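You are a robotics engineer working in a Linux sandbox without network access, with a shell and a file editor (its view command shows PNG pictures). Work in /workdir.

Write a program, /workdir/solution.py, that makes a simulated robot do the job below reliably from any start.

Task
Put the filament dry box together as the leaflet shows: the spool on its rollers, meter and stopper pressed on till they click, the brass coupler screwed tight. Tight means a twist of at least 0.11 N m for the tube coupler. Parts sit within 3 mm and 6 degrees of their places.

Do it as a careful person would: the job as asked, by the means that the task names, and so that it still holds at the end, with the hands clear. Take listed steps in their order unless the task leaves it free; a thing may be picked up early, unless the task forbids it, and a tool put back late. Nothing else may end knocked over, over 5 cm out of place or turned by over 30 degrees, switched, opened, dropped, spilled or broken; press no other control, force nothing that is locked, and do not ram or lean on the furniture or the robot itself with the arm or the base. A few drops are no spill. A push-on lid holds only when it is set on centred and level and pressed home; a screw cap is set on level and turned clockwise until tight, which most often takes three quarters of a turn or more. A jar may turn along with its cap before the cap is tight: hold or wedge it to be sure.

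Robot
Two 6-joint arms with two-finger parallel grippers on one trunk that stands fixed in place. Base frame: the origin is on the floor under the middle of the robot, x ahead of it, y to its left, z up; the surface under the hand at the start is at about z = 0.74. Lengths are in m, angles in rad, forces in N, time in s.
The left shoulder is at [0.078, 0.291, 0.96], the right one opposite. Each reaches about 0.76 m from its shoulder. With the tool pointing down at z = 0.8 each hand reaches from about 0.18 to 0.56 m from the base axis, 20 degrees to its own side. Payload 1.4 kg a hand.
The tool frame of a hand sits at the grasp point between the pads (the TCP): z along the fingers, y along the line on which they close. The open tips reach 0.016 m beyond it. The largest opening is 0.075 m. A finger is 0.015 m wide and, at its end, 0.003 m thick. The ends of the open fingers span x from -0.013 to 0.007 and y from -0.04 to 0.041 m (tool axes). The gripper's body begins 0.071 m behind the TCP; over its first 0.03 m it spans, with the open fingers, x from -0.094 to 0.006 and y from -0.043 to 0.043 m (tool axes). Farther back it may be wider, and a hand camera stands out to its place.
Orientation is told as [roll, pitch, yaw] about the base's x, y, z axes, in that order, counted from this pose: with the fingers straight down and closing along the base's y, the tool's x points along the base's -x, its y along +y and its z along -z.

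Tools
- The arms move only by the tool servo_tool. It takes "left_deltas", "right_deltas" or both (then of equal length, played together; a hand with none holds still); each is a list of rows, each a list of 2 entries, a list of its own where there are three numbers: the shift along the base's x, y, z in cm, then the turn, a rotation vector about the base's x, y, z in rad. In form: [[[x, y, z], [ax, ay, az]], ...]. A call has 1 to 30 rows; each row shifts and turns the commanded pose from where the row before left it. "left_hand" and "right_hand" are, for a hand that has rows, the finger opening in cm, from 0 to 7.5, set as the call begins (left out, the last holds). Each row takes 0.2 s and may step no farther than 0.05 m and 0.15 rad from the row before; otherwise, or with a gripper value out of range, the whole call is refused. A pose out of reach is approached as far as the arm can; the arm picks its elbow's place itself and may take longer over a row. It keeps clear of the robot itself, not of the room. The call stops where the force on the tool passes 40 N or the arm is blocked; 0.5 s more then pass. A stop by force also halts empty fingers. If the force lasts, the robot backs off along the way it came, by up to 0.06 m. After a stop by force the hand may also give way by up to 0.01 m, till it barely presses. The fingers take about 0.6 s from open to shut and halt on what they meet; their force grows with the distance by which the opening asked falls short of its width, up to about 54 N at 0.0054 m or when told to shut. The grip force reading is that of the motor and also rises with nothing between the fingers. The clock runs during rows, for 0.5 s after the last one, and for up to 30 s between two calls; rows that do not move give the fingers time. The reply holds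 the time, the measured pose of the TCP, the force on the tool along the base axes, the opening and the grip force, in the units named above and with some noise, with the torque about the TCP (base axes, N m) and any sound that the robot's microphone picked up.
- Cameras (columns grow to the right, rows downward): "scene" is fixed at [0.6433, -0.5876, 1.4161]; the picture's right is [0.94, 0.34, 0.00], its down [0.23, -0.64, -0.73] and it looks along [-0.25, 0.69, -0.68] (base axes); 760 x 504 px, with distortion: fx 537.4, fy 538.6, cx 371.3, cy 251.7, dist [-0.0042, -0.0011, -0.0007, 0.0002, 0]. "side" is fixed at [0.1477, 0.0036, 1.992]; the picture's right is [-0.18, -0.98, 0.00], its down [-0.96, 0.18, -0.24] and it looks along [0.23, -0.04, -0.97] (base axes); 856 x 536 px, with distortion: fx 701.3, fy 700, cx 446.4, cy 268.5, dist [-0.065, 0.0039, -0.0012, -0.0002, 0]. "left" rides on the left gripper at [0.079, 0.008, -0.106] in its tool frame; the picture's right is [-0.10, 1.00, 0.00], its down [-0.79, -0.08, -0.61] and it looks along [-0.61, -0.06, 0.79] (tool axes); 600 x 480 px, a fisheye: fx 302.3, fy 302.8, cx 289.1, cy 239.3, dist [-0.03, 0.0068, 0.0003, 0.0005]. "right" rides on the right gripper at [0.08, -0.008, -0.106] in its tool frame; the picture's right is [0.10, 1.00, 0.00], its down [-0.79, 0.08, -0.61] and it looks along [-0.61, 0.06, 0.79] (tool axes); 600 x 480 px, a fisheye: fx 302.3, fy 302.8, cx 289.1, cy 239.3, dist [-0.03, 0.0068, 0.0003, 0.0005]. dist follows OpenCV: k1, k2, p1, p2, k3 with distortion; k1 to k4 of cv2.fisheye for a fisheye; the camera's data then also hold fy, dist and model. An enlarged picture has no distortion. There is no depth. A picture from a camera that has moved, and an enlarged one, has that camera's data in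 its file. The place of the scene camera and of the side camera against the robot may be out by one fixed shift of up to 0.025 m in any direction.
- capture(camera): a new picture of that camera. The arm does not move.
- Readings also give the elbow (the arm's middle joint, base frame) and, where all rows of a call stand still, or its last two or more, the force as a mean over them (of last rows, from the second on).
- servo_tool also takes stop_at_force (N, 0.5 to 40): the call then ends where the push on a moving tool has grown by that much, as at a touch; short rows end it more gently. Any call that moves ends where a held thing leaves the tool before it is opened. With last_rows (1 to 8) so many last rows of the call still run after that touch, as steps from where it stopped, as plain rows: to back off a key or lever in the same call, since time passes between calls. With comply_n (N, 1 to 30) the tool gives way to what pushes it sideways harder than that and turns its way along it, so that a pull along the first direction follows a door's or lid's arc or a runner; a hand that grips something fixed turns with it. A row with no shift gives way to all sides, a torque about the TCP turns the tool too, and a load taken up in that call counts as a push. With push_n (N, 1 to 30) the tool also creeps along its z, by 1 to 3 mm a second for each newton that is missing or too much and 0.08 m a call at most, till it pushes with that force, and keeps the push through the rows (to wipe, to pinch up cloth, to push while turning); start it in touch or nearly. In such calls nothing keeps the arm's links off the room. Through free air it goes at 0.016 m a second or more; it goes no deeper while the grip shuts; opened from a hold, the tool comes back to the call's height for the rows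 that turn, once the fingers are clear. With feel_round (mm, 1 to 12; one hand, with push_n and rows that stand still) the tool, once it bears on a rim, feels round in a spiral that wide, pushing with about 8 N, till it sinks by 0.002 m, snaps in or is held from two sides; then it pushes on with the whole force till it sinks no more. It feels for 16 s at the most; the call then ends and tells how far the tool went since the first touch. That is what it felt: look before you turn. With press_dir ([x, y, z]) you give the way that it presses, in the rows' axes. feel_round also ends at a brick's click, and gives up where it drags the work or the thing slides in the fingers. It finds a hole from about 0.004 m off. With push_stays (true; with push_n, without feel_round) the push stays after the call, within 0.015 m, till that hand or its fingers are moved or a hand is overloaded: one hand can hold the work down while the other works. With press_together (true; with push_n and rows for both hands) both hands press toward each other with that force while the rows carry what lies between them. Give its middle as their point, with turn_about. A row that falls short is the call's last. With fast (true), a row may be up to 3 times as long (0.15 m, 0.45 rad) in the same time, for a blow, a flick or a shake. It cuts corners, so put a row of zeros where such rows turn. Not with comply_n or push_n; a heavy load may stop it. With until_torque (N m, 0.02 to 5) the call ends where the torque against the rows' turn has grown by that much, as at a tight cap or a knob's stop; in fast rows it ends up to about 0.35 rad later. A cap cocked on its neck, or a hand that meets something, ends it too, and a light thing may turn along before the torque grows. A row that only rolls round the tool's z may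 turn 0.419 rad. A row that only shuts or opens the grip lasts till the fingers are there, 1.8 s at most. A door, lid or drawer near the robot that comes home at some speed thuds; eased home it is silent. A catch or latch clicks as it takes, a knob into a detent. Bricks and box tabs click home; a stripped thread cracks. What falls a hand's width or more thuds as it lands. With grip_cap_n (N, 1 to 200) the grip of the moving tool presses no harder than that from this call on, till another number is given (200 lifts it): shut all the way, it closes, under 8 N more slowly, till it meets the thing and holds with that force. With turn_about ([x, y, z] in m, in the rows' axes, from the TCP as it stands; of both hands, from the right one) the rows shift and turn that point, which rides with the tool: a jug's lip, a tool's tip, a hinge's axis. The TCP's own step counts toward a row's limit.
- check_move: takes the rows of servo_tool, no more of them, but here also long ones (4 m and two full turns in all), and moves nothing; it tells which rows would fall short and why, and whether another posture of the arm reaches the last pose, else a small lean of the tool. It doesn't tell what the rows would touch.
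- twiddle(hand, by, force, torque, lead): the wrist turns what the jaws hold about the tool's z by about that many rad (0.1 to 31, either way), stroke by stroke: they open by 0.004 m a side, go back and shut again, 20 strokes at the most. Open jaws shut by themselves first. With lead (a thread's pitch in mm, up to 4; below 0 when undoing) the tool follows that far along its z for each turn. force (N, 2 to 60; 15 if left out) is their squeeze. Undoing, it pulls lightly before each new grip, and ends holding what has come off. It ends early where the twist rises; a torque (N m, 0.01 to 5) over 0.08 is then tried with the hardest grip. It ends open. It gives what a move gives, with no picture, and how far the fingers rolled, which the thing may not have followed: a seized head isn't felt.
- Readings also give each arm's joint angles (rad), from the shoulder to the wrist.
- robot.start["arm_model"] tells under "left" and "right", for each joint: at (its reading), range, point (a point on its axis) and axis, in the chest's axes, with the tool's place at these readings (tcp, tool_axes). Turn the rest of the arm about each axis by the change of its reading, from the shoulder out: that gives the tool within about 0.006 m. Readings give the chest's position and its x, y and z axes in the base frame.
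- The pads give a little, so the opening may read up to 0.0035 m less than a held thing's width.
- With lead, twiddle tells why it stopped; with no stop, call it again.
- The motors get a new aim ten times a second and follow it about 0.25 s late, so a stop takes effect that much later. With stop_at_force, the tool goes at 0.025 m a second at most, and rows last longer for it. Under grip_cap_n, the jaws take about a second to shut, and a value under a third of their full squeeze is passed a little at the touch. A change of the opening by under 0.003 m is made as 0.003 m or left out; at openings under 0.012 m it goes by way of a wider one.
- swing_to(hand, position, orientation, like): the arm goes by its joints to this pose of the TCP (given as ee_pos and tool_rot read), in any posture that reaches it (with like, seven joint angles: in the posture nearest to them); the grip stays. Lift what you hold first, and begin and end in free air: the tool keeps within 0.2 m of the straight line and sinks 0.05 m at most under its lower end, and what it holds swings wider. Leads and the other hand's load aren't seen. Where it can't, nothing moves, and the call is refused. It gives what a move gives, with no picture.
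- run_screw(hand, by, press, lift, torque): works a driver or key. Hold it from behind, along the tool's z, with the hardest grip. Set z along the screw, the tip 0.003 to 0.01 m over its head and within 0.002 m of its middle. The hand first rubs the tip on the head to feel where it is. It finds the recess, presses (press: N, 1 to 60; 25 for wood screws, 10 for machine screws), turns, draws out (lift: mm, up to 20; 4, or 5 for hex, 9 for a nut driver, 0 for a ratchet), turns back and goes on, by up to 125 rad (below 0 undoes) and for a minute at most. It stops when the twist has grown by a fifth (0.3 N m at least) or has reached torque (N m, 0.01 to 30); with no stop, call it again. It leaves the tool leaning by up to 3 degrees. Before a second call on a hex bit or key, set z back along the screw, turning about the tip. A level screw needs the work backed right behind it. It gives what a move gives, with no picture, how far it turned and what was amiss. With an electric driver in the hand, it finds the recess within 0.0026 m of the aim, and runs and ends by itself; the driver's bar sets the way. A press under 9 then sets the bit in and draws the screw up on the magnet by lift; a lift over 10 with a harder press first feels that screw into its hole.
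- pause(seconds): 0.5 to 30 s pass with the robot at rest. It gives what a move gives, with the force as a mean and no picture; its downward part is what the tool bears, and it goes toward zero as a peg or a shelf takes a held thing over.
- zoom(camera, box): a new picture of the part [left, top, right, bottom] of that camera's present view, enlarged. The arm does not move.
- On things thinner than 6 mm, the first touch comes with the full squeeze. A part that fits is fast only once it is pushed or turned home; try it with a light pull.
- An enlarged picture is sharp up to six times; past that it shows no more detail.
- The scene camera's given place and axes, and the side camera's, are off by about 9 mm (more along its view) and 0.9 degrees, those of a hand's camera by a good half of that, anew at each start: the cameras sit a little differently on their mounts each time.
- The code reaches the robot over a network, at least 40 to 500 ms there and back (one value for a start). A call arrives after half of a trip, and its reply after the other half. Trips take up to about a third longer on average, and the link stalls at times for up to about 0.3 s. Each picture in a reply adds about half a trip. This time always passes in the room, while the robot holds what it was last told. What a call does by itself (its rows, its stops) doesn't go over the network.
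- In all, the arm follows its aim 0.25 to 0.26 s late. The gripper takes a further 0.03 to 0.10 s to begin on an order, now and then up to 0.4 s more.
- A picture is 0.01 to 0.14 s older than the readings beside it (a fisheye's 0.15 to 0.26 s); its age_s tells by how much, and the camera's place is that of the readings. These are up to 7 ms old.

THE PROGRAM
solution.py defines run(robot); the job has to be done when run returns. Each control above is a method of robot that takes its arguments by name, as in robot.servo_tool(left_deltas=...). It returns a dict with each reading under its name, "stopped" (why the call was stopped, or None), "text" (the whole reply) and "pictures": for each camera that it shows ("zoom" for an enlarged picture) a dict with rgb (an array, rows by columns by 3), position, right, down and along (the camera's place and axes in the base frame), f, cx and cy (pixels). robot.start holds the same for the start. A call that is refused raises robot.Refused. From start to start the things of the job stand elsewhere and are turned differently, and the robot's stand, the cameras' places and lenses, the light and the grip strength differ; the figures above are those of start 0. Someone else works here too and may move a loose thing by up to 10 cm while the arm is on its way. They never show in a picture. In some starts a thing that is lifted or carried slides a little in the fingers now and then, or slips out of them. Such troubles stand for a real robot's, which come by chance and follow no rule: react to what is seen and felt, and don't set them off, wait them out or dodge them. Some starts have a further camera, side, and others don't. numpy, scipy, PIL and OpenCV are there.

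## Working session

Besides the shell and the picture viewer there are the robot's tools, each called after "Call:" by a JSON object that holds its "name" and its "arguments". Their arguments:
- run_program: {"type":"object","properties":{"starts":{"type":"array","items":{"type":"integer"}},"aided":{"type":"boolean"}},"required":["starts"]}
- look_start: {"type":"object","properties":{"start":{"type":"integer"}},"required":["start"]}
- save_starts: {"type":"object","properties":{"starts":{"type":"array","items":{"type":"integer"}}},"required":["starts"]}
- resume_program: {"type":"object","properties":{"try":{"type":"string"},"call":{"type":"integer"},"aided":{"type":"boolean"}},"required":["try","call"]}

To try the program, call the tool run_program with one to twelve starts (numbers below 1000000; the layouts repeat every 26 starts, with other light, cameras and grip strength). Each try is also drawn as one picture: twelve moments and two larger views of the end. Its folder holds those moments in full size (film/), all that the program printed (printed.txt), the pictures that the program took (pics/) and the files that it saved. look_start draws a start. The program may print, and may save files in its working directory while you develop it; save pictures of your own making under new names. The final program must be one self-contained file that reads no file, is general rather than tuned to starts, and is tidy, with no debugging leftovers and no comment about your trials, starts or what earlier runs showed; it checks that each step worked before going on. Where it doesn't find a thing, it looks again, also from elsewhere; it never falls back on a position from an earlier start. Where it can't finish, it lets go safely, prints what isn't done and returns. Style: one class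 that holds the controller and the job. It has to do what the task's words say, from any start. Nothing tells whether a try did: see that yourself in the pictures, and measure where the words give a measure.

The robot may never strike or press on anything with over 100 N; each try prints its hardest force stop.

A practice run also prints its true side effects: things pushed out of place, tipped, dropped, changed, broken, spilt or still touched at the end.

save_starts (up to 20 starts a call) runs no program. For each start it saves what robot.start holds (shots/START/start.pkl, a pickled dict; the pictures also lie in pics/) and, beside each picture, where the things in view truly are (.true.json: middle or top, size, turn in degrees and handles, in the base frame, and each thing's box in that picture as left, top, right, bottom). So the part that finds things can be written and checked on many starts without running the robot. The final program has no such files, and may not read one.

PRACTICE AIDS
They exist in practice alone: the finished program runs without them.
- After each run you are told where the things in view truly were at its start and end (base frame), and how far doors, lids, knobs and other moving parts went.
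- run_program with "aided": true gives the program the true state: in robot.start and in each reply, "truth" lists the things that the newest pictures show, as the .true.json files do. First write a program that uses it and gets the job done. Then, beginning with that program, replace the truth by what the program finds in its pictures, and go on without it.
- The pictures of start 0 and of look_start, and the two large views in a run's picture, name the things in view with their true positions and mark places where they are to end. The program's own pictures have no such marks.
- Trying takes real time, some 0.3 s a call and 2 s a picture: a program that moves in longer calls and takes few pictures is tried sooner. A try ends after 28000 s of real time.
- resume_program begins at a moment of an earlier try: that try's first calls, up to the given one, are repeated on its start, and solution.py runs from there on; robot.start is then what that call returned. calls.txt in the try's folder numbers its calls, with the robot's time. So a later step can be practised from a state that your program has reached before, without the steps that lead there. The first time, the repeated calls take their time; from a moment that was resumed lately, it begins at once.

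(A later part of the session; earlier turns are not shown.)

View /workdir/tmp/m.png

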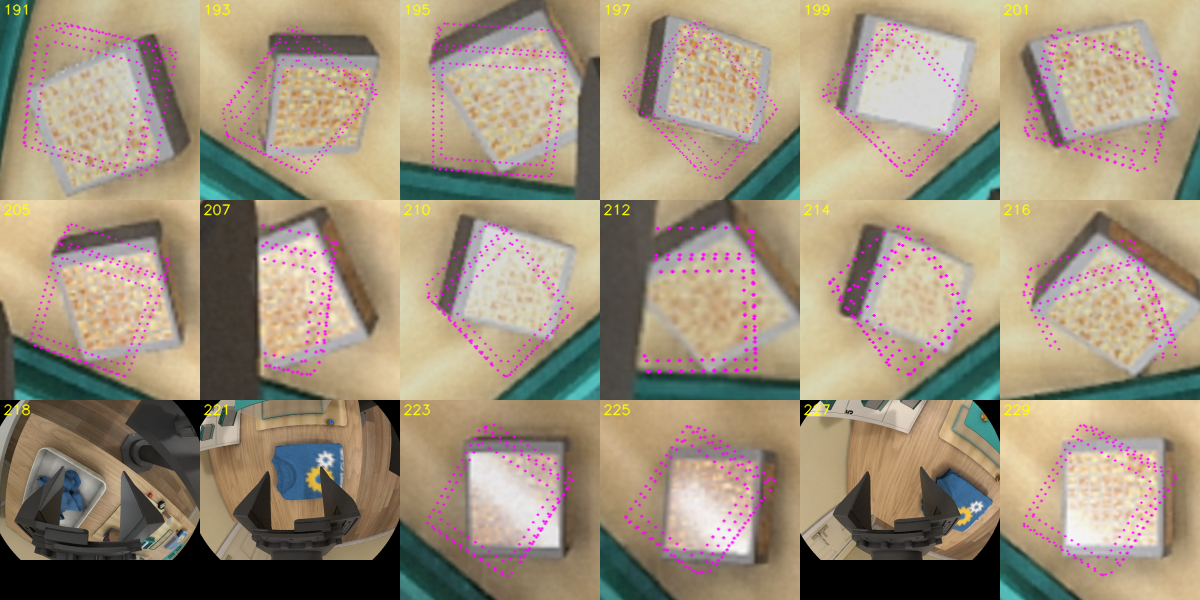

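```bash
cd /workdir; cmp solution.py bak/final_050.py && echo same; wc -l src/*; cat tmp/gl.py
```

```text
same
   137 src/a_geometry.py
   247 src/b_fit.py
    87 src/c_models.py
   219 src/d_arms.py
   182 src/e_kinds.py
   207 src/f_search.py
   368 src/g_control.py
   262 src/h_survey.py
   340 src/i_hands.py
   290 src/j_job.py
  2339 total
import sys; sys.path.insert(0,'/workdir/dev')
from views import *
np.set_printoptions(precision=2,suppress=True)
job,V=load_views('runs/051_start167',189,270)
b=job.things['base']; print(b.pose[:3,3], [ (n,t.pose[:3,3].round(3)) for n,t in job.things.items() if 'cart' in n])
T=[t for t in V[0].truth if 'cartridge' in t['name']]; print([{k:t[k] for k in t if k not in('box',)} for t in T])
K=KINDS['cartridge']
best=None
for yaw in (3,93):
  for dx in (-10,0):
    P=standing([.436+dx*MM,.009,.758],yaw*DEG)@spin(Y*np.pi/2)
    f=fit(K.shape,P,V[:8],[.008]*3+[.1]*3,(10,6,4,3,2.5),160)
    print(yaw,dx,f.support,f.pose[:3,3])
    if best is None or f.support>best.support: best=f
P=best.pose
sg=np.sign(P[2,0])
ims=[]
for v in V[:18]:
    tones=np.log(cv2.GaussianBlur(v.rgb.astype(np.float32),(0,0),1.05)+4)-v.tone
    def at(pts):
        px=project(v.lens,carry(inverse(v.pose)@P,pts*MM)).round().astype(int); px=np.clip(px,0,[599,479]); t=np.median(tones[px[:,1],px[:,0]],0); return np.array([t[0]-t[1],t[2]-t[1],t[1]])
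    f=fit(K.shape,P,[v],[.002]*3+[.02]*3,(3,2.5),160)
    print(v.n,v.arm.name,'window',at(block((11*sg,),range(-15,16,5),range(-15,16,5))),'frame',at(block((11*sg,),range(-15,16,5),(-25.5,25.5))),f'{f.support:.2f} {f.seen:.2f}',v.tone)
    ims.append(overlay(v,[(K.shape,P)],3,True))
mont(ims,6,200,'tmp/m.png',[str(v.n) for v in V])
```

```bash
cd /workdir; cat src/e_kinds.py src/f_search.py
```

```text
# ---------------------------------------------------------------- what is known of each kind of thing

def attitudes(tilts, yaws, axis=Y):
    """Ways to lie: each a tilt with the yaws that it may have, all in degrees."""
    return [(spin(axis * tilt * DEG), yaws) for tilt in tilts]


def filling(solid):
    """Balls (x, y, z, radius) that fill a box or drum."""
    radius = np.clip(solid.half.min() / 2, min(solid.half.min(), 5 * MM), 20 * MM)
    inner = solid.half - radius
    points = block(*(np.linspace(-half, half, int(np.ceil(half / radius / 0.9)) + 1) for half in inner))
    if solid.round:
        points[:, :2] *= np.minimum(1, inner[0] / np.maximum(length(points[:, :2]), 1e-9))[:, None]
    return np.c_[carry(solid.frame, points), np.full(len(points), radius)]


def kind(name, paints, voxel, rests, solids, core=None):
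    """paints: the colours it is searched by; voxel: the search's grain in mm; rests: how it may lie;
    solids: the room it takes up; core: points where nothing else can be, to be given if it is hollow."""
    balls, model = np.concatenate([filling(solid) for solid in solids]), SHAPES[name]
    core = np.random.default_rng(0).choice(balls[:, :3], 30) if core is None else core
    return Record(name=name, shape=model, paints=paints, voxel=voxel * MM, rests=rests, solids=solids, balls=balls,
                  core=core, size=length(model.high - model.low))


HALF_TURN, FULL_TURN, FLAT = range(0, 180, 15), range(0, 360, 15), attitudes([0], [0])
HOOD = [upright_box((-99, 99), (-44, 44), (0, 143)), upright_box((-22, 22), (-7, 7), (140, 167)),
        upright_drum(24.3, (140, 149.3), (-62, 0)), upright_drum(5, (140, 151), (46, -22)), upright_drum(5, (140, 151), (76, 16))]
HOOD_CORE = block((-90, -30, 30, 90), (-42, 42), (3, 141)) * MM
KINDS = {k.name: k for k in (
    kind("base", ["teal"], 10, attitudes([0], range(0, 180, 9)),
         [upright_box((-102, 102), (-48, 48), (0, 7)), upright_box((-95, 95), (31, 40), (0, 29)),
          upright_box((-95, 95), (-40, -31), (0, 29)), upright_box((62, 94), (-31, 31), (0, 24)),
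          upright_box((-94, -62), (-31, 31), (0, 24))]),
    kind("loaded base", ["teal", "purple"], 10, attitudes([0], range(0, 180, 9)), [upright_box((-102, 102), (-48, 48), (0, 139))]),
    kind("hood", ["teal"], 10, attitudes([0], range(0, 360, 9)), HOOD, HOOD_CORE),
    kind("fallen hood", ["green"], 10, attitudes(range(0, 105, 8), range(0, 360, 9), X) + attitudes([10, 20, 30], range(0, 360, 9)),
         HOOD, HOOD_CORE),
    kind("leaflet", ["paper"], 10, attitudes([0], range(-40, 41, 4)),
         [box(pose(turn(Y * LEAFLET_SLANT), (0.078, 0, 0.127)), (0.005, 0.21, 0.15)), upright_box((60, 230), (-210, 210), (0, 100))]),
    kind("basket", ["paper"], 10, attitudes([0], range(0, 180, 9)),
         [upright_box((-149, 149), (-119, 119), (0, 63)), upright_box((-115, 115), (-80, 80), (0, 100))]),
    kind("board", ["lit grey", "pale"], 10, attitudes([0], range(0, 360, 3)),
         [upright_box((-285, 285), (-150, 150), (0, 6)), upright_box((147, 243), (-110, -42), (0, 8.5)),
          upright_box((147, 243), (-110, -101), (0, 18)), upright_box((147, 243), (-51, -42), (0, 18)),
          upright_box((156, 244), (50, 110), (0, 12)), upright_box((156, 172), (50, 110), (0, 21)),
          upright_box((228, 244), (50, 110), (0, 21))]),
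    kind("shirts", ["blue"], 10, attitudes([0], range(84, 97, 6)), [upright_box((-90, 90), (-110, 110), (0, 36))]),
    kind("spool", ["purple", "lit card"], 7, attitudes([90], HALF_TURN) + attitudes([70, 52, 35], FULL_TURN) + FLAT,
         [upright_drum(60, (-22, 22))]),
    kind("cartridge", ["lit grey", "lit granule"], 4,
         attitudes([0, 90], HALF_TURN) + attitudes([30, 62], FULL_TURN) + attitudes([90], HALF_TURN, X),
         [upright_box((-11, 11), (-25, 25), (-29, 29))]),
    kind("roller", ["lit white"], 4, attitudes([90], HALF_TURN) + FLAT,
         [upright_drum(8, (-36.5, 36.5)), upright_drum(10.5, (24, 29.6)), upright_drum(10.5, (-29.6, -24))]),
    kind("meter", ["black", "lit display"], 4,
         attitudes([0], range(0, 180, 20)) + attitudes([90], range(0, 360, 20)) + attitudes([180], [0]), [upright_drum(20.5, (-8, 8))]),
    kind("stopper", ["red"], 4, FLAT + attitudes([90], range(0, 360, 30)), [upright_drum(8.5, (-7.7, 7.7))]),
    kind("coupler", ["lit brass", "blue"], 4, FLAT + attitudes([100], range(0, 360, 30)) + attitudes([180], [0]),
         [upright_drum(11, (-9, 3)), upright_drum(7, (0, 9))]),
)}

PAD = np.array([1, 0, 10.5]) * MM        # where the pads bear on a small thing, in the tool frame


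def grips(*families):
    """Tool poses in a part's frame. Each family is (point between the pads in mm, closing axis, the fingers'
    direction, pitches about the closing axis in degrees, width in mm, cost)."""
    tools, widths, costs = [], [], []
    for point, closing, fingers, pitches, width, cost in families:
        upright = pose(np.c_[np.cross(closing, fingers), closing, fingers], np.array(point) * MM)
        tools += [upright @ spin(Y * pitch * DEG) @ shift(-PAD) for pitch in pitches]
        widths += [width * MM] * len(pitches)
        costs += [cost] * len(pitches)
    return Record(tools=np.array(tools), widths=np.array(widths), costs=np.array(costs, float))


# Poses of the shut hand that put the lowest edge of its fingertips on the origin, from above.
TIPS = np.array([0.6, 0, 16]) * MM
POKES = np.array([spin(Z * yaw * DEG) @ spin(Y * (180 + pitch) * DEG) @ shift(X * np.sign(pitch) * 4 * MM - TIPS)
                  for yaw in range(0, 360, 15) for pitch in range(-45, 36, 10)])


def pinches(level, closing, pitches, width):
    """Families of grips on a round part from above. The fingertips reach down to a level of the part, in mm,
    and stay clear of the table if it lies on its side."""
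    families = []
    for pitch in pitches:
        cos, sin = np.cos(pitch * DEG), np.sin(pitch * DEG)
        back = np.sign(sin) * max(0, 5.5 * abs(sin) + 6 * abs(cos) + 2.7 - width / 2)
        families.append((np.cross(closing, Z) * back + Z * (level + 5.5 * cos + 5 * abs(sin)), closing, -Z, [pitch], width, 0))
    return families


def pick_ups(width, height):
    """Families of further grips that only serve to take a small drum that lies on its side or upside down."""
    return ([((1.5, 0, 0), side * Y, -X, range(-50, 51, 10), width, 0.3) for side in (-1, 1)]
            + [((1.5, 0, 0), side * Z, -X, [0], height, 0.3) for side in (-1, 1)]
            + [(point * [-1, 1, -1], Y, Z, *rest) for point, _, _, *rest in pinches(-3, Y, (-50, -40, 20, 30), width)])


def handling(name, squeeze, weight, rim, looks, leeway, turns, stands, grips):
    """squeeze and weight in N; rim: the height over its seat at which a part that is off centre lands, and looks: those
    at which it is lined up, in mm; leeway: how far aside, up (mm) and turned (degrees) it may seem when it is seated;
    turns: its symmetries; stands: the attitudes in which it may be put aside."""
    vars(KINDS[name]).update(squeeze=squeeze, weight=weight, rim=rim * MM, looks=np.array(looks) * MM,
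                             leeway=np.multiply(leeway, [MM, MM, DEG]), turns=np.array(turns), stands=stands, grips=grips)


def yawed(step, span=180, attitude=np.eye(4)):
    return [each @ attitude for each in spins(Z, np.arange(0, span, step) * DEG)]


ON_SIDE, ROUND = spin(Y * np.pi / 2), yawed(10, 360)
ROUND_BOTH_WAYS = ROUND + yawed(10, 360, spin(X * np.pi))
ANY_WAY_DOWN = [np.eye(4)] + yawed(90, 360, ON_SIDE) + yawed(180, 360, spin(X * 110 * DEG))      # the last drop on their side
SLIGHT, STEEP = range(-40, 41, 10), range(-70, 71, 10)
handling("roller", 20, 0.2, 17.5, (36, 24), (4, 4, 6), ROUND_BOTH_WAYS, yawed(45, 180, ON_SIDE),
         grips(*[((1, 0, z), Y, -X, STEEP, 16, abs(z) / 40) for z in (-10, 0, 10)],
               ((9.5, 0, 0), Z, -X, [0], 59.2, 3)))      # by its end faces, above the pins
handling("cartridge", 20, 0.4, 16.5, (35, 23), (4, 5, 6), [np.eye(4)] + [spin(axis * np.pi) for axis in (X, Y, Z)],
         yawed(45) + yawed(45, 180, ON_SIDE),
         grips(*[((0, 0, z), X, -Z, STEEP, 22, cost) for z, cost in ((12, 0), (19, 0.3))],
               *[((0, 0, z), Y, -Z, STEEP, 50, cost) for z, cost in ((12, 0.15), (19, 0.45))],
               ((0, 0, 0), Y, -X, SLIGHT, 50, 0.3), ((0, 0, 0), Z, -X, SLIGHT, 58, 0.6)))
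handling("spool", 30, 3.0, 4.5, (40, 26, 11), (2.8, 3.5, 3.5), ROUND_BOTH_WAYS, yawed(30, 180, ON_SIDE),
         grips(*[((r, 0, 0), Z, -X, range(-45, 46, 15), 44, cost) for r, cost in ((33, 0), (45, 0.5))],
               *[((36.5, side * aside, 14), side * X, -Z, [pitch], 47.5, 2)      # by the hub's hole and the rim
                 for side in (-1, 1) for pitch, aside in ((-40, -4), (-30, -1), (-20, 2), (-10, 4), (0, 6))]))
handling("hood", 50, 2.5, 21.5, (146, 136, 75, 40, 28), (4, 4, 2.5), [np.eye(4)], yawed(45, 360),
         grips(*[((0, 0, 153), axis * s, -Z, range(-50, 51, 5), width, cost)
                 for axis, width, cost in ((X, 44, 0), (Y, 14, 1)) for s in (-1, 1)],
               *[((0, 0, 157), X * s, -Z, range(-90, -50, 10), 44, 1) for s in (-1, 1)],
               *[((end * 97.5, 0, depth), X * s, Z, [pitch], 2.5, 3)      # by an end wall, when it lies on its side
                 for end in (-1, 1) for s in (-1, 1) for pitch, depth in ((-30, 18), (-45, 18), (-53, 15), (-60, 12))]))
handling("meter", 25, 0.2, 6.3, (25, 13), (4, 3.8, 5), [np.eye(4)], yawed(60, 360),
         grips(*[family for each in ROUND for family in pinches(0.5, each[:3, 0], SLIGHT, 41)]))
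handling("stopper", 25, 0.05, 8.2, (27, 15), (4, 4.5, 10), ROUND, ANY_WAY_DOWN,
         grips(*pinches(-2.7, Y, STEEP, 17), *pick_ups(17, 15.4)))
handling("coupler", 20, 0.2, 9, (28, 16), (4, 7, 10), ROUND, ANY_WAY_DOWN,
         grips(*pinches(-4.5, Y, STEEP, 21.6), *pick_ups(21.6, 18)))

# A meter that isn't face up is handled like a plain drum. Let go a little off its edge or its back, it rights itself.
UPSET_METER = Record(**{**vars(KINDS["meter"]), "turns": np.array(ROUND),
                        "stands": [each for tilt in (20, 100) for each in yawed(90, 360, spin(Y * tilt * DEG))] + [spin(X * np.pi)],
                        "grips": grips(*pinches(-3, Y, STEEP, 41), *pick_ups(41, 16))})


def seats(*places, attitude=np.eye(4)):
    return [shift(np.array(place) * MM) @ attitude for place in places]


# Where each kind of part belongs: the thing that carries it, and its poses in that thing's frame.
SEATS = {
    "roller": ("base", seats((-36, 0, 22), (36, 0, 22), attitude=spin(X * np.pi / 2))),
    "cartridge": ("base", seats((-78, 0, 36.5), (78, 0, 36.5))),
    "spool": ("base", seats((0, 0, 79), attitude=spin(X * np.pi / 2))),
    "hood": ("base", seats((0, 0, 7.5)) + seats((0, 0, 7.5), attitude=spin(Z * np.pi))),
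    "stopper": ("hood", seats((46, -22, 150))),
    "meter": ("hood", seats((-62, 0, 151))),
    "coupler": ("hood", seats((76, 16, 152))),
}

PARTS = ("roller 1", "roller 2", "cartridge 1", "cartridge 2", "spool", "hood", "stopper", "meter", "coupler")
SEARCH_ORDER = ("leaflet", "spool", "basket", "meter", "stopper", "coupler", *PARTS[:4], "board", "shirts")
STEPS = (PARTS[:4], PARTS[2:5], PARTS[5:])      # parts that are checked together
PRESSED = ("stopper", "meter")
FASTENED = (*PRESSED, "coupler")
PRESSING = (9, 15, 21, 26, 31, 35, 39)    # N
SCREW_STEP = 2.8 * DEG
RISING = 0.14                             # N m, the most twist that the joints' friction shows by itself
RESISTING = ((0.33, 1), (0.27, 2), (0.2, 8))      # twists that end a stroke when they are read so many steps running
AT_ONCE = 12                              # steps within which a tight coupler resists
MOST_TURNS = 7                            # a coupler that turns on for longer has not caught its thread
HARD, BEARING = 50, 4.5                   # N, the grip and the push while screwing

FURNITURE = [upright_box((-1000, 2000), (-2000, 2000), (0, 740)), *BODY]
UNSEEN = [upright_box((150, 1000), (-1000, 1000), (700, 920)), upright_box((590, 1000), (-1000, 1000), (700, 1020))]
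WORK_AREA = np.array([[0.16, -0.72], [0.76, 0.52]])


# ---------------------------------------------------------------- searching by colour

WOOD_COLOURED = ("lit granule", "lit card")
LARGE = 0.29        # things of this size lie flat on the table
GLIMPSE = 0.1       # a view with less of a thing's edges can't tell that it is gone
LIKELY = 0.55       # least score of a thing that is searched for
SURE, CLEAR, PLAIN = 0.22, 0.45, 0.6        # shares of edges found: the least that counts, good, very good
# Radii (mm) of two circles on a part's end, and how many times as bright as the outer the inner is at least on its top.
TOP_FACES = {"stopper": ((2.5, 6.7), 0.8), "meter": ((7.5, 17.5), 1.55)}


def spots_in(area, spacing):
    return block(*(np.arange(low, high, spacing) for low, high in area.T), (BOARD + 0.014,))


def open_sight(view):
    """Which pixels of a view are covered neither by the hand nor by the rim of the lens."""
    if view.open is None:
        height, width = view.rgb.shape[:2]
        grid = np.stack(np.meshgrid(np.arange(3, width, 6), np.arange(3, height, 6)), -1)
        rays = sight_lines(view.lens, grid.reshape(-1, 2))
        free = (rays[:, 2] > np.cos(58 * DEG)) & ~hidden(view.pose[:3, 3], carry(view.pose, rays), view.blockers)
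        free = cv2.erode(free.reshape(grid.shape[:2]).astype(np.uint8), np.ones((3, 3)))
        view.open = cv2.resize(free, (width, height), interpolation=cv2.INTER_NEAREST)
    return view.open


def depth_map(view, others):
    """Distance from the camera to the (shape, pose) pairs, for each pixel of a view."""
    height, width = view.rgb.shape[:2]
    grid = np.stack(np.meshgrid(np.arange(2, width, 4), np.arange(2, height, 4)), -1)
    depths = first_hits(view.pose[:3, 3], sight_lines(view.lens, grid.reshape(-1, 2)) @ view.pose[:3, :3].T, others)
    depths = np.minimum(depths, 9).reshape(grid.shape[:2]).astype(np.float32)
    return cv2.resize(cv2.erode(depths, np.ones((2, 2))), (width, height), interpolation=cv2.INTER_NEAREST)


def colour_volumes(views, paints, axes, others):
    """For each paint and each voxel (z, x, y) of a grid, the share of the views in which the voxel shows that paint."""
    floor = np.stack(np.meshgrid(*axes[:2], [0], indexing="ij"), -1)[:, :, 0].astype(np.float32)
    votes = np.zeros((len(axes[2]), *floor.shape[:2], len(paints)), np.float32)
    weights = np.full((*votes.shape[:3], 1), 5, np.float32)
    for view in views:
        tones = np.log(cv2.GaussianBlur(view.rgb.astype(np.float32), (0, 0), 1.05) + 4) - view.tone
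        layers = [likeness(tones, PAINT_NAMES.index(paint)) for paint in paints] + [open_sight(view) * depth_map(view, others)]
        layers = np.dstack(layers).astype(np.float32)
        for k, height in enumerate(axes[2]):
            local = carry((inverse(view.pose) @ shift(Z * height)).astype(np.float32), floor)
            shown = cv2.remap(layers, project(view.lens, local).astype(np.float32), None, cv2.INTER_NEAREST)
            distances = length(local)[..., None]
            weight = (distances < shown[..., -1:]) * (local[..., 2:] > 0.02) / (0.04 + distances ** 2)
            votes[k] += weight * shown[..., :-1]
            weights[k] += weight
    return np.ascontiguousarray(np.moveaxis(votes / weights, -1, 0))


@functools.lru_cache
def templates(name, rest):
    """For each paint of a resting thing, points about it with the share of the views from above that show them so."""
    kind, tilt = KINDS[name], KINDS[name].rests[rest][0]
    corners = carry(tilt, kind.shape.corners)
    low, high = corners.min(0), corners.max(0)
    points = np.random.default_rng(0).uniform(low - kind.voxel * (X + Y) * 2.5, high + kind.voxel * (2.5 - Z), (6000, 3))
    seen = []
    for k in range(14):
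        eye = (low + high) / 2 + turn(Z * k * 2.4) @ turn(Y * 0.23 * np.sqrt(k)) @ Z * 0.4
        local = carry(inverse(tilt), np.r_[[eye], points])
        seen.append(cast(kind.shape, local[0], unit(local[1:] - local[0]))[1])
    seen, result = np.array(seen), []
    for paint in kind.paints:
        shares = np.mean(seen == PAINT_NAMES.index(paint.split()[-1]), 0, np.float32)
        unlike = (shares < 0.3 * shares.max()) & (np.mean(seen < 0, 0) < (0.35 if paint in WOOD_COLOURED else 2))
        chosen = np.r_[np.flatnonzero(shares >= 0.65 * shares.max())[:50], np.flatnonzero(unlike)[:80]]
        result.append((points[chosen] - Z * low[2], shares[chosen]))
    return shift(-Z * low[2]) @ tilt, result


def concordance(volume, cells, shares, size):
    """For each place of a template in a volume, how well the two agree: 1 if fully, 0 if not at all."""
    total, squares, products = np.zeros((3, *size), np.float32)
    for (i, j, k), share in zip(cells, shares - shares.mean()):
        window = volume[k, i:i + size[0], j:j + size[1]]
        total += window
        squares += window * window
        products += share * window
    return 2 * products / (squares - 2 * shares.mean() * total + shares @ shares + 1e-3)


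def search(kind, views, area, levels, others=()):
    """Likely poses of a kind of thing that rests at one of the levels, the best first."""
    rests = [templates(kind.name, rest) for rest in range(len(kind.rests))]
    every = np.concatenate([points for _, paints in rests for points, _ in paints])
    pad = int(length(every[:, :2]).max() / kind.voxel) + 1
    axes = [np.arange(low - pad * kind.voxel, high + pad * kind.voxel, kind.voxel) for low, high in area.T]
    axes.append(np.arange(min(levels), max(levels) + every[:, 2].max() + kind.voxel, kind.voxel))
    volumes = colour_volumes(views, kind.paints, axes, others)
    size, found = np.array(volumes.shape[2:]) - 2 * pad, []
    for number, ((_, yaws), (rest, paints)) in enumerate(zip(kind.rests, rests)):
        for yaw, level in itertools.product(yaws, levels):
            frame, scores = standing(Z * level, yaw * DEG), -0.12 * (number > 0) - 0.05 * (level > levels[0])
            for volume, (points, shares) in zip(volumes, paints):
                cells = np.round((carry(frame, points) - Z * axes[2][0]) / kind.voxel).astype(int) + [pad, pad, 0]
                scores = scores + concordance(volume, cells, shares, size) / len(paints)
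            peaks = np.argwhere((scores == cv2.dilate(scores, np.ones((7, 7)))) & (scores > 0.15))
            found += [Record(score=scores[i, j], pose=shift([axes[0][i + pad], axes[1][j + pad], 0]) @ frame @ rest)
                      for i, j in peaks]
    return sorted(found, key=lambda guess: -guess.score)[:1500]


def distinct(guesses, apart, turned=np.pi):
    """The guesses without those that lie as near to a better one as the given distance and angle."""
    kept = []
    for guess in guesses:
        if not any(length(guess.pose[:3, 3] - other.pose[:3, 3]) < apart
                   and np.trace(guess.pose[:3, :3].T @ other.pose[:3, :3]) >= 1 + 2 * np.cos(turned) - 1e-6 for other in kept):
            kept.append(guess)
            if len(kept) == 70:
                break
    return kept


def best_views(views, points, others, count):
    """The views that show most of some points, from nearby and from different sides."""
    usable = []
    for view in views:
        eye, shown = view.pose[:3, 3], points[in_picture(view, points, 8)]
        share = np.sum(~hidden(eye, shown, [*view.blockers, *others])) / len(points)
        if share > 0.2:
            usable.append(Record(view=view, direction=unit(eye - points.mean(0)), merit=share / length(eye - points.mean(0))))
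    chosen = []
    while usable and len(chosen) < count:
        best = usable.pop(int(np.argmax([each.merit for each in usable])))
        chosen.append(best.view)
        for each in usable:
            each.merit *= min(1, 0.5 + length(each.direction - best.direction))
    return chosen


def is_clear(candidate):
    return candidate.score > LIKELY


def is_likely(candidate):
    return is_clear(candidate) or candidate.support > 1.2 * SURE


def candidates(kind, views, area, levels, things):
    """Poses of a kind of thing whose colours and edges the views show where no known thing is, the best first.

    The edges are checked where the colours fit best, and at the other places till they fit somewhere.
    """
    others = [(thing.kind.shape, thing.pose) for thing in things]
    solids = [solid for thing in things for solid in placed(thing.kind.solids, thing.pose)]
    guesses = search(kind, views, area, levels, others)
    if guesses:
        cores = carry_each(np.array([guess.pose for guess in guesses]), kind.core)
        guesses = list(itertools.compress(guesses, clearance(cores, np.zeros(cores.shape[1]), solids) > -0.008))
    grain, found = kind.voxel / MM, []
    spread = np.array([2 * kind.voxel] * 3 + [0.12] * 3)
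    if kind.size > LARGE:
        spread[2:5] = 0.001, 0.002, 0.002
    for rank, guess in enumerate(distinct(guesses, 4 * kind.voxel, 28 * DEG)):
        if (rank >= 16 or guess.score < 0.55 * guesses[0].score) and any(map(is_likely, found)):
            break
        chosen = best_views(views, carry(guess.pose, kind.core), others, 4)
        result = fit(kind.shape, guess.pose, chosen, spread, (2.5 * grain, 1.6 * grain, grain, 3, 2.5), 160, others=others)
        result.score = result.support + 0.5 * guess.score
        if all(length(result.pose[:3, 3] - thing.pose[:3, 3]) > 0.012 for thing in things if thing.kind is kind):
            found.append(result)
        for view in chosen:
            view.blurs.clear()
    return sorted(found, key=lambda result: -result.score)


def is_gone(thing, views, others):
    """Whether views show a thing's place, but not the thing."""
    chosen = best_views(views, carry(thing.pose, thing.kind.core), others, 4)
    found = fit(thing.kind.shape, thing.pose, chosen, np.repeat([0.003, 0.05], 3), (5, 3, 2.5), 160, others=others)
    return found.seen > 5 * GLIMPSE and found.support < 0.7 * SURE


def contrast(view, patches, average):
    """How many times as bright a view shows the first of two patches of points as the second; nan if the robot hides one."""
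    pixels = project(view.lens, carry(inverse(view.pose), patches))
    shades = cv2.remap(view.rgb, pixels.astype(np.float32), None, cv2.INTER_LINEAR).mean(2) + 1
    shown = [~hidden(view.pose[:3, 3], patch, view.blockers) for patch in patches]
    first, second = (average(shade[free]) if free.mean() > 0.4 else np.nan for shade, free in zip(shades, shown))
    return first / second


def is_upside_down(thing, views):
    """Whether views show the stopper's hole or the meter's blank back at the end that its pose has as its top."""
    radii, least = TOP_FACES[thing.name]
    circles, evidence = np.multiply.outer(radii, np.c_[ring(48), np.zeros(48)]) * MM, []
    for view in views:
        eye = carry(inverse(thing.pose), view.pose[:3, 3])
        end = thing.pose @ shift(Z * np.sign(eye[2]) * thing.kind.shape.high[2])
        like_top = np.log(contrast(view, carry(end, circles), np.median) / least)
        evidence.append(like_top * np.sign(eye[2]) * max(abs(unit(eye)[2]) - 0.3, 0) / length(eye) ** 2)
    return np.nansum(evidence) < 0


def reads_upside_down(meter, views):
    """Whether views show the blank corner of the meter's display opposite to where a pose has it."""
    corner = block(np.linspace(-11, -4, 8), np.linspace(-6, -2.5, 4), (8,)) * MM
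    return np.nansum([np.log(contrast(view, carry(meter, [corner, corner * [-1, -1, 1]]), np.mean)) for view in views]) < 0
```

```bash
cd /workdir; cat src/h_survey.py
```

```text
    def others(self, *things):
        """The shapes and poses of all things but some."""
        return [(other.kind.shape, other.pose) for other in self.things.values() if all(other is not thing for thing in things)]

    def move(self, thing, motion):
        """Note that a thing has moved, and so the parts that sit on it."""
        for each in self.things.values():
            if each is thing or rides_on(each, thing):
                each.pose = nudged(np.eye(4), between(np.eye(4), motion @ each.pose))

    def shift_to(self, thing, frame):
        """Note a new pose of a thing. A seated hood takes the base along."""
        if thing.name == "hood" and thing.carrier:
            self.move(thing.carrier, footprint(frame) @ inverse(footprint(thing.pose)))
        self.move(thing, frame @ inverse(thing.pose))

    def close_up(self, arm, thing, margin=0.012):
        model = thing.kind.shape
        return self.look_at(arm, carry(thing.pose, model.centre), 0.42 * length(model.high - model.low) + margin)

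    def best_fit(self, thing, view, start, likely, possible, steps, reach, enough):
        """Fit a thing's shape to a view. While its support is not enough, it is also tried from some steps away,
        and such a fit is taken if it explains clearly more of the picture.

        likely and possible are the errors of the pose to start from, each as six columns of small motions.
        """
        attempt = functools.partial(fit, thing.kind.shape, views=[view], count=int(400 + 5000 * thing.kind.size), others=self.others(thing))
        best = attempt(start, spread=likely @ likely.T, reaches=[each for each in (6, 4, 3, 2, 1, 0.7, 0.5) if each <= reach])
        to_beat = 1.15 * best.explained + 0.006
        for step in steps:
            if best.support < enough and best.seen > GLIMPSE:
                other = attempt(nudged(start, step), spread=possible @ possible.T, reaches=(reach + 4, 4, 2, 1, 0.7, 0.5))
                merit = other.explained / (1 + 1.5 * length(between(start, other.pose)[3:]))
                if merit > to_beat and other.seen > GLIMPSE:
                    best, to_beat = other, merit
        return best

    def refit(self, thing, view, spread=(0.003, 0.04), least=SURE):
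        """Refine a thing's pose from one view; returns False if the view shows that it is not there."""
        start, likely, possible = thing.pose, np.repeat(spread, 3), np.repeat((0.005, min(0.1, 0.006 / thing.kind.size)), 3)
        if is_level(thing):
            start = standing(top_of(thing), heading(start)) @ shift(-Z * thing.kind.shape.high[2])
            likely[3:5] = possible[3:5] = OFF_LEVEL
        steps = np.c_[1.6 * ring(8), self.random.normal(size=(8, 4)) * [0.4, 1, 1, 1]] * possible
        if thing.name == "hood" and thing.carrier is None:      # its long edges fit wherever it lies along them
            steps = np.r_[np.outer([-0.03, -0.015, 0.015, 0.03], np.r_[start[:3, 0], 0, 0, 0]), steps]
        found = self.best_fit(thing, view, start, np.diag(likely), np.diag(possible), steps, 6, CLEAR)
        if found.support >= least:
            self.shift_to(thing, found.pose)
        return found.support >= least or found.seen <= GLIMPSE

    def track(self, carrier, view):
        """Refit a thing that should have stayed in its place and may be largely hidden."""
        return self.refit(carrier, view, (0.002, 0.01), 0.7 * SURE)

    # ------------------------------------------------------------ finding things

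    def viewpoints(self, arm, points, distances, count=2500):
        """Random free postures in which the hand's camera looks down at one of the points, with the camera's poses."""
        draw = self.random.uniform
        targets = points[self.random.integers(len(points), size=count)]
        bearing = np.arctan2(targets[:, 1] - arm.foot[1, 3], targets[:, 0] - arm.foot[0, 3])
        tools = (spins(Z, bearing) @ spins(Y, draw(-0.8, 0.3, count)) @ spins(X, draw(-0.4, 0.4, count))
                 @ spins(Z, draw(-1.9, 1.9, count)) @ spin(Y * np.pi))
        rays = sight_lines(arm.lens, draw((0.3, 0.15), (0.7, 0.4), (count, 2)) * arm.size) * draw(*distances, (count, 1))
        tools[:, :3, 3] = targets - (tools[:, :3, :3] @ carry(arm.mount, rays)[..., None])[..., 0]
        joints = joints_for(arm, tools)
        good = (joint_room(joints) > 0.07) & (joints[:, 2] > 0.85) & (tools[:, 2, 3] > 0.83)
        good[good] = arm_clearance(arm, joints[good], self.balls_of(arm, OPEN), self.obstacles() + self.unseen) > PADDING
        return joints[good], tools[good] @ arm.mount

    def sight_quality(self, arm, cameras, points):
        """For each camera pose, how well it shows each point: 0 if hidden, 1 from straight above at 0.3 m."""
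        pixels = np.clip(project(arm.lens, carry_each(np.linalg.inv(cameras), points)), 0, arm.size - 1).astype(int)
        offsets = cameras[:, None, :3, 3] - points
        steep = unit(offsets)[..., 2]
        return (arm.sight[pixels[..., 1], pixels[..., 0]] * in_sight(cameras[:, None, :3, 3], points, self.obstacles(*self.lost))
                * (steep > 0.6) * steep * 0.3 / length(offsets))

    def vantage(self, arm, spots, wanted, distances, bonus=None):
        """Go where the hand's camera best shows the wanted spots; returns how much each is wanted after that."""
        joints, cameras = self.viewpoints(arm, spots[wanted > 0.3 * np.median(wanted)], distances)
        quality = self.sight_quality(arm, cameras, spots)
        gain = quality @ wanted
        gain = gain / max(gain.max(initial=0), 1e-9) - 0.1 * np.abs(joints - arm.joints).max(1)
        for best in np.argsort(-gain - (bonus(joints, cameras) if bonus else 0))[:5]:
            with contextlib.suppress(NoWay):
                self.travel(arm, joints[best], OPEN)
                return wanted * (1 - 0.6 * np.minimum(quality[best], 1))
        raise NoWay(f"no place for the {arm.name} hand to look from")

    def survey(self):
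        """Look over the table with both hands, learn the arms' errors from the base, and find the things.

        Parts that are not found for sure are noted as lost.
        """
        spots, wanted = spots_in(np.array([[0.19, -0.55], [0.7, 0.41]]), 0.05), 1.0
        for arm in self.arms[::-1]:
            self.choose(arm)
            arm.sight = cv2.erode(open_sight(self.picture(arm)), np.ones((25, 25)), borderValue=0)
            own_side, own_fingers, support = np.where(spots[:, 1] * arm.side > -0.17, 1, 0.05), [], 0
            for step in range(12):
                known = [s.joints for s in self.sightings if s.arm is arm]
                if len(known) >= 6 and step >= 7:
                    break
                bonus = functools.partial(self.new_look_at_base, arm, known) if len(known) < 6 else None
                wanted = self.vantage(arm, spots, wanted * own_side, (0.33, 0.47), bonus) / own_side
                if step < 2 or step < 5 and support < CLEAR:
                    own_fingers.append(self.look_at(arm, true_tool(arm)[:3, 3], 0.05))
                    support = self.sight_fingers(arm, own_fingers)
                self.views.append(self.picture(arm))
                self.sight_base(self.views[-1])
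                self.views[-1].blurs.clear()
            self.park(arm)
            self.views = [self.posed(view) for view in self.views]
            sure = self.identify("hood")
        doubtful = ["hood"] * (not sure) + [name for name in SEARCH_ORDER if not self.identify(name) and name in PARTS]
        if "base" not in self.things or "board" not in self.things:
            raise Trouble("the base and its board were not found")
        self.board, self.unseen, self.views = self.things.pop("board"), [], []
        self.lost = [self.things.setdefault(name, new_thing(name, shift(-Z) @ self.board.pose)) for name in doubtful]

    def new_look_at_base(self, arm, known, joints, cameras):
        """What it is worth to see the base from postures unlike the known ones."""
        base = self.things.get("base")
        outline = carry(base.pose if base else standing([0.46, -0.04, BOARD]), block((-0.1, 0.1), (-0.05, 0.05), (0.031,)))
        novelty = np.min([length((joints - q) * [2, 1, 1, 1, 2, 0.6]) for q in known] + [np.full(len(joints), 1.5)], 0)
        return self.sight_quality(arm, cameras, outline).all(1) * (0.3 + 0.5 * novelty)

    def identify(self, name):
        """Take the best candidate in the survey's views for a thing; returns whether it is a good one."""
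        kind = KINDS[name.split()[0]]
        self.things.pop(name, None)
        found = candidates(kind, self.views, WORK_AREA, [TABLE + 0.003 * (kind.size < LARGE)], self.things.values())
        if found:
            self.things[name] = new_thing(name, found[0].pose)
            self.orient(self.things[name], self.views)
        return bool(found) and found[0].score > 0.7 * LIKELY

    def orient(self, thing, views):
        """Tell how a part lies that looks much the same in several ways."""
        if thing.name not in ("hood", *FASTENED) or thing.carrier and thing.name != "hood":
            return
        views, before = best_views(views, carry(thing.pose, thing.kind.core), self.others(thing), 5), thing.pose
        attempt = functools.partial(fit, thing.kind.shape, views=views, spread=np.repeat([0.002, 0.002 / thing.kind.size], 3),
                                    reaches=(5, 3, 2, 1), count=int(150 + 4000 * thing.kind.size), others=self.others(thing))
        if thing.name in FASTENED:
            rests = [standing(thing.pose[:3, 3], yaw * DEG) @ tilt for tilt, yaws in thing.kind.rests for yaw in yaws]
            best = max(map(attempt, rests), key=lambda found: found.explained)
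            if best.explained > 1.1 * attempt(thing.pose).explained + 0.004:
                thing.pose = best.pose @ spin(X * np.pi * (thing.name in PRESSED and best.pose[:3, 2] @ before[:3, 2] < -0.7))
        if thing.name in PRESSED:
            thing.pose = thing.pose @ spin(X * np.pi * is_upside_down(thing, views))
        if thing.name == "meter":
            face_up = thing.pose[2, 2] > 0.7
            thing.kind = KINDS["meter"] if face_up else UPSET_METER
            thing.pose = thing.pose @ spin(Z * np.pi * (face_up and reads_upside_down(thing.pose, views)))
        elif thing.name == "hood" and not any(other.carrier is thing for other in self.things.values()):
            if attempt(thing.pose @ spin(Z * np.pi)).explained > 1.06 * attempt(thing.pose).explained:
                thing.pose = thing.pose @ spin(Z * np.pi)
        alike = thing.pose @ thing.kind.turns
        thing.pose = alike[length(turn_of(alike @ inverse(before))).argmin()]

    def examine(self, arm, thing):
        """Have a close look at a loose part; returns whether it lies the way that it was thought to."""
        view, before = self.close_up(arm, thing, 0.02), thing.pose
        if not self.refit(thing, view, (0.004, 0.08)):
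            raise self.missing(thing)
        self.orient(thing, [view])
        return length(between(before, thing.pose)[3:]) < 30 * DEG

    def study(self, thing):
        """Look along a small part that lies on its side, to tell its ends apart."""
        def end_on(_, cameras):
            shown = self.sight_quality(arm, cameras, spots).all(1)
            return 3 * shown * np.abs(unit(cameras[:, :3, 3] - thing.pose[:3, 3]) @ thing.pose[:3, 2])

        spots = thing.pose[:3, 3] + block((-0.02, 0.02), (-0.02, 0.02), (0.014,))
        for arm in self.nearest_first(thing.pose):
            with contextlib.suppress(NoWay):
                self.choose(arm)
                self.vantage(arm, spots, np.ones(len(spots)), (0.16, 0.28), end_on)
                return self.examine(arm, thing)

    def find(self, thing):
        """Look for a thing that isn't where it was. A base is known by what is on it."""
        hood, spool = self.things["hood"], self.things["spool"]
        if thing.name != "base":
            self.search_for(thing, KINDS["fallen hood"] if thing is hood and hood.carrier is None else thing.kind)
        elif length(hood.pose[:2, 3] - thing.pose[:2, 3]) < 0.04:
            beneath = inverse(footprint(hood.pose)) @ footprint(thing.pose)
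            self.search_for(hood, hood.kind)
            self.move(thing, footprint(hood.pose) @ beneath @ inverse(footprint(thing.pose)))
        else:
            self.search_for(thing, KINDS["loaded base"] if spool.carrier else thing.kind)

    def search_for(self, thing, kind):
        """Look for a thing of some appearance: round its last place first, then all over the table.

        It may have pushed loose parts aside, so those that the views don't show in their places are looked for as well.
        """
        place, views = thing.pose[:3, 3], []
        for radius, count in ((0.14, 4), (0.24, 4), (1, 10)):
            area = np.clip([place[:2] - radius, place[:2] + radius], *WORK_AREA)
            spots = spots_in(area, min(radius / 4, 0.05))
            wanted = 1 / (0.5 + length(spots[:, :2] - place[:2]) / radius)
            self.unseen = [upright_box(*area.T / MM, (700, (BOARD + min(kind.size, 0.175)) / MM))]
            for arm in self.nearest_first(thing.pose)[:1 if radius < 0.2 else 2]:
                self.choose(arm)
                for _ in range(count if radius < 0.2 else count // 2):
                    wanted = self.vantage(arm, spots, wanted, (0.22, 0.33) if radius < 0.2 else (0.3, 0.45))
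                    views.append(self.picture(arm))
            strays = [other for other in self.things.values() if other is not thing and other.name in PARTS and other.name != "hood"
                      and other.carrier is None and is_gone(other, views, self.others(other, thing))]
            if self.spot(thing, kind, views, area, strays):
                for k, stray in enumerate(strays):
                    self.spot(stray, stray.kind, views, area, strays[k:])
                self.unseen = []
                return
        raise Trouble(f"the {thing.name} was not found")

    def spot(self, thing, kind, views, area, strays):
        """Take a thing's pose from views that show it in an area, on the table or on other things; returns whether they do.

        A doubtful find counts only if there is no clear one, and not for a part that was bound to its carrier.
        """
        known = [other for other in self.things.values()
                 if all(other is not each for each in (thing, *strays)) and not rides_on(other, thing)]
        tops = [carry(other.pose, other.kind.shape.corners)[:, 2].max() for other in known if other.kind.name != "leaflet"
                and length(other.pose[:2, 3] - np.clip(other.pose[:2, 3], *area)) < other.kind.size / 2]
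        found = []
        for top in (0, max(tops, default=0))[:1 if thing.name == "base" else 2]:
            if not any(map(is_clear, found)):
                levels = np.arange(TABLE + 0.003, max(top + 0.005, BOARD), 2.5 * kind.voxel)
                found += filter(is_clear if is_bound(thing) else is_likely, candidates(kind, views, area, levels, known))
        if found:
            frame = max(found, key=is_clear).pose
            keeps_way = thing.name in ("base", "hood") or thing.carrier is not None
            self.shift_to(thing, frame @ spin(Z * np.pi * (keeps_way and frame[:3, 0] @ thing.pose[:3, 0] < 0)))
            self.orient(thing, views)
        return bool(found)

    def sight_base(self, view):
        """Use a view of the base, where it shows well, to refine the calibration."""
        base, arm = self.things.get("base"), view.arm
        guesses = [base.pose] if base else []
        if not any(s.arm is arm for s in self.sightings):
            guesses += [g.pose for g in distinct(search(KINDS["base"], [view], WORK_AREA, [BOARD]), 0.04, 0.3)[:3]]
        fits = [fit(SHAPES["base"], guess, [view], [0.03] * 3 + [0.1] * 3, (25, 15, 8, 4, 2, 1, 1)) for guess in guesses]
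        found = max(fits, key=lambda f: f.support, default=None)
        if found is None or found.support < 0.42 or found.seen < 0.2:
            return found
        if base is None:
            base = self.things["base"] = new_thing("base", found.pose)
        if found.pose[:3, 0] @ base.pose[:3, 0] < 0:
            found.pose = found.pose @ spin(Z * np.pi)
        self.sightings.append(Record(arm=arm, joints=view.joints, from_camera=inverse(view.pose) @ found.pose))
        errors, base.pose = calibrate(self.arms, self.sightings, base.pose)
        for each, values in zip(self.arms, errors):
            each.errors = values
        return found
```

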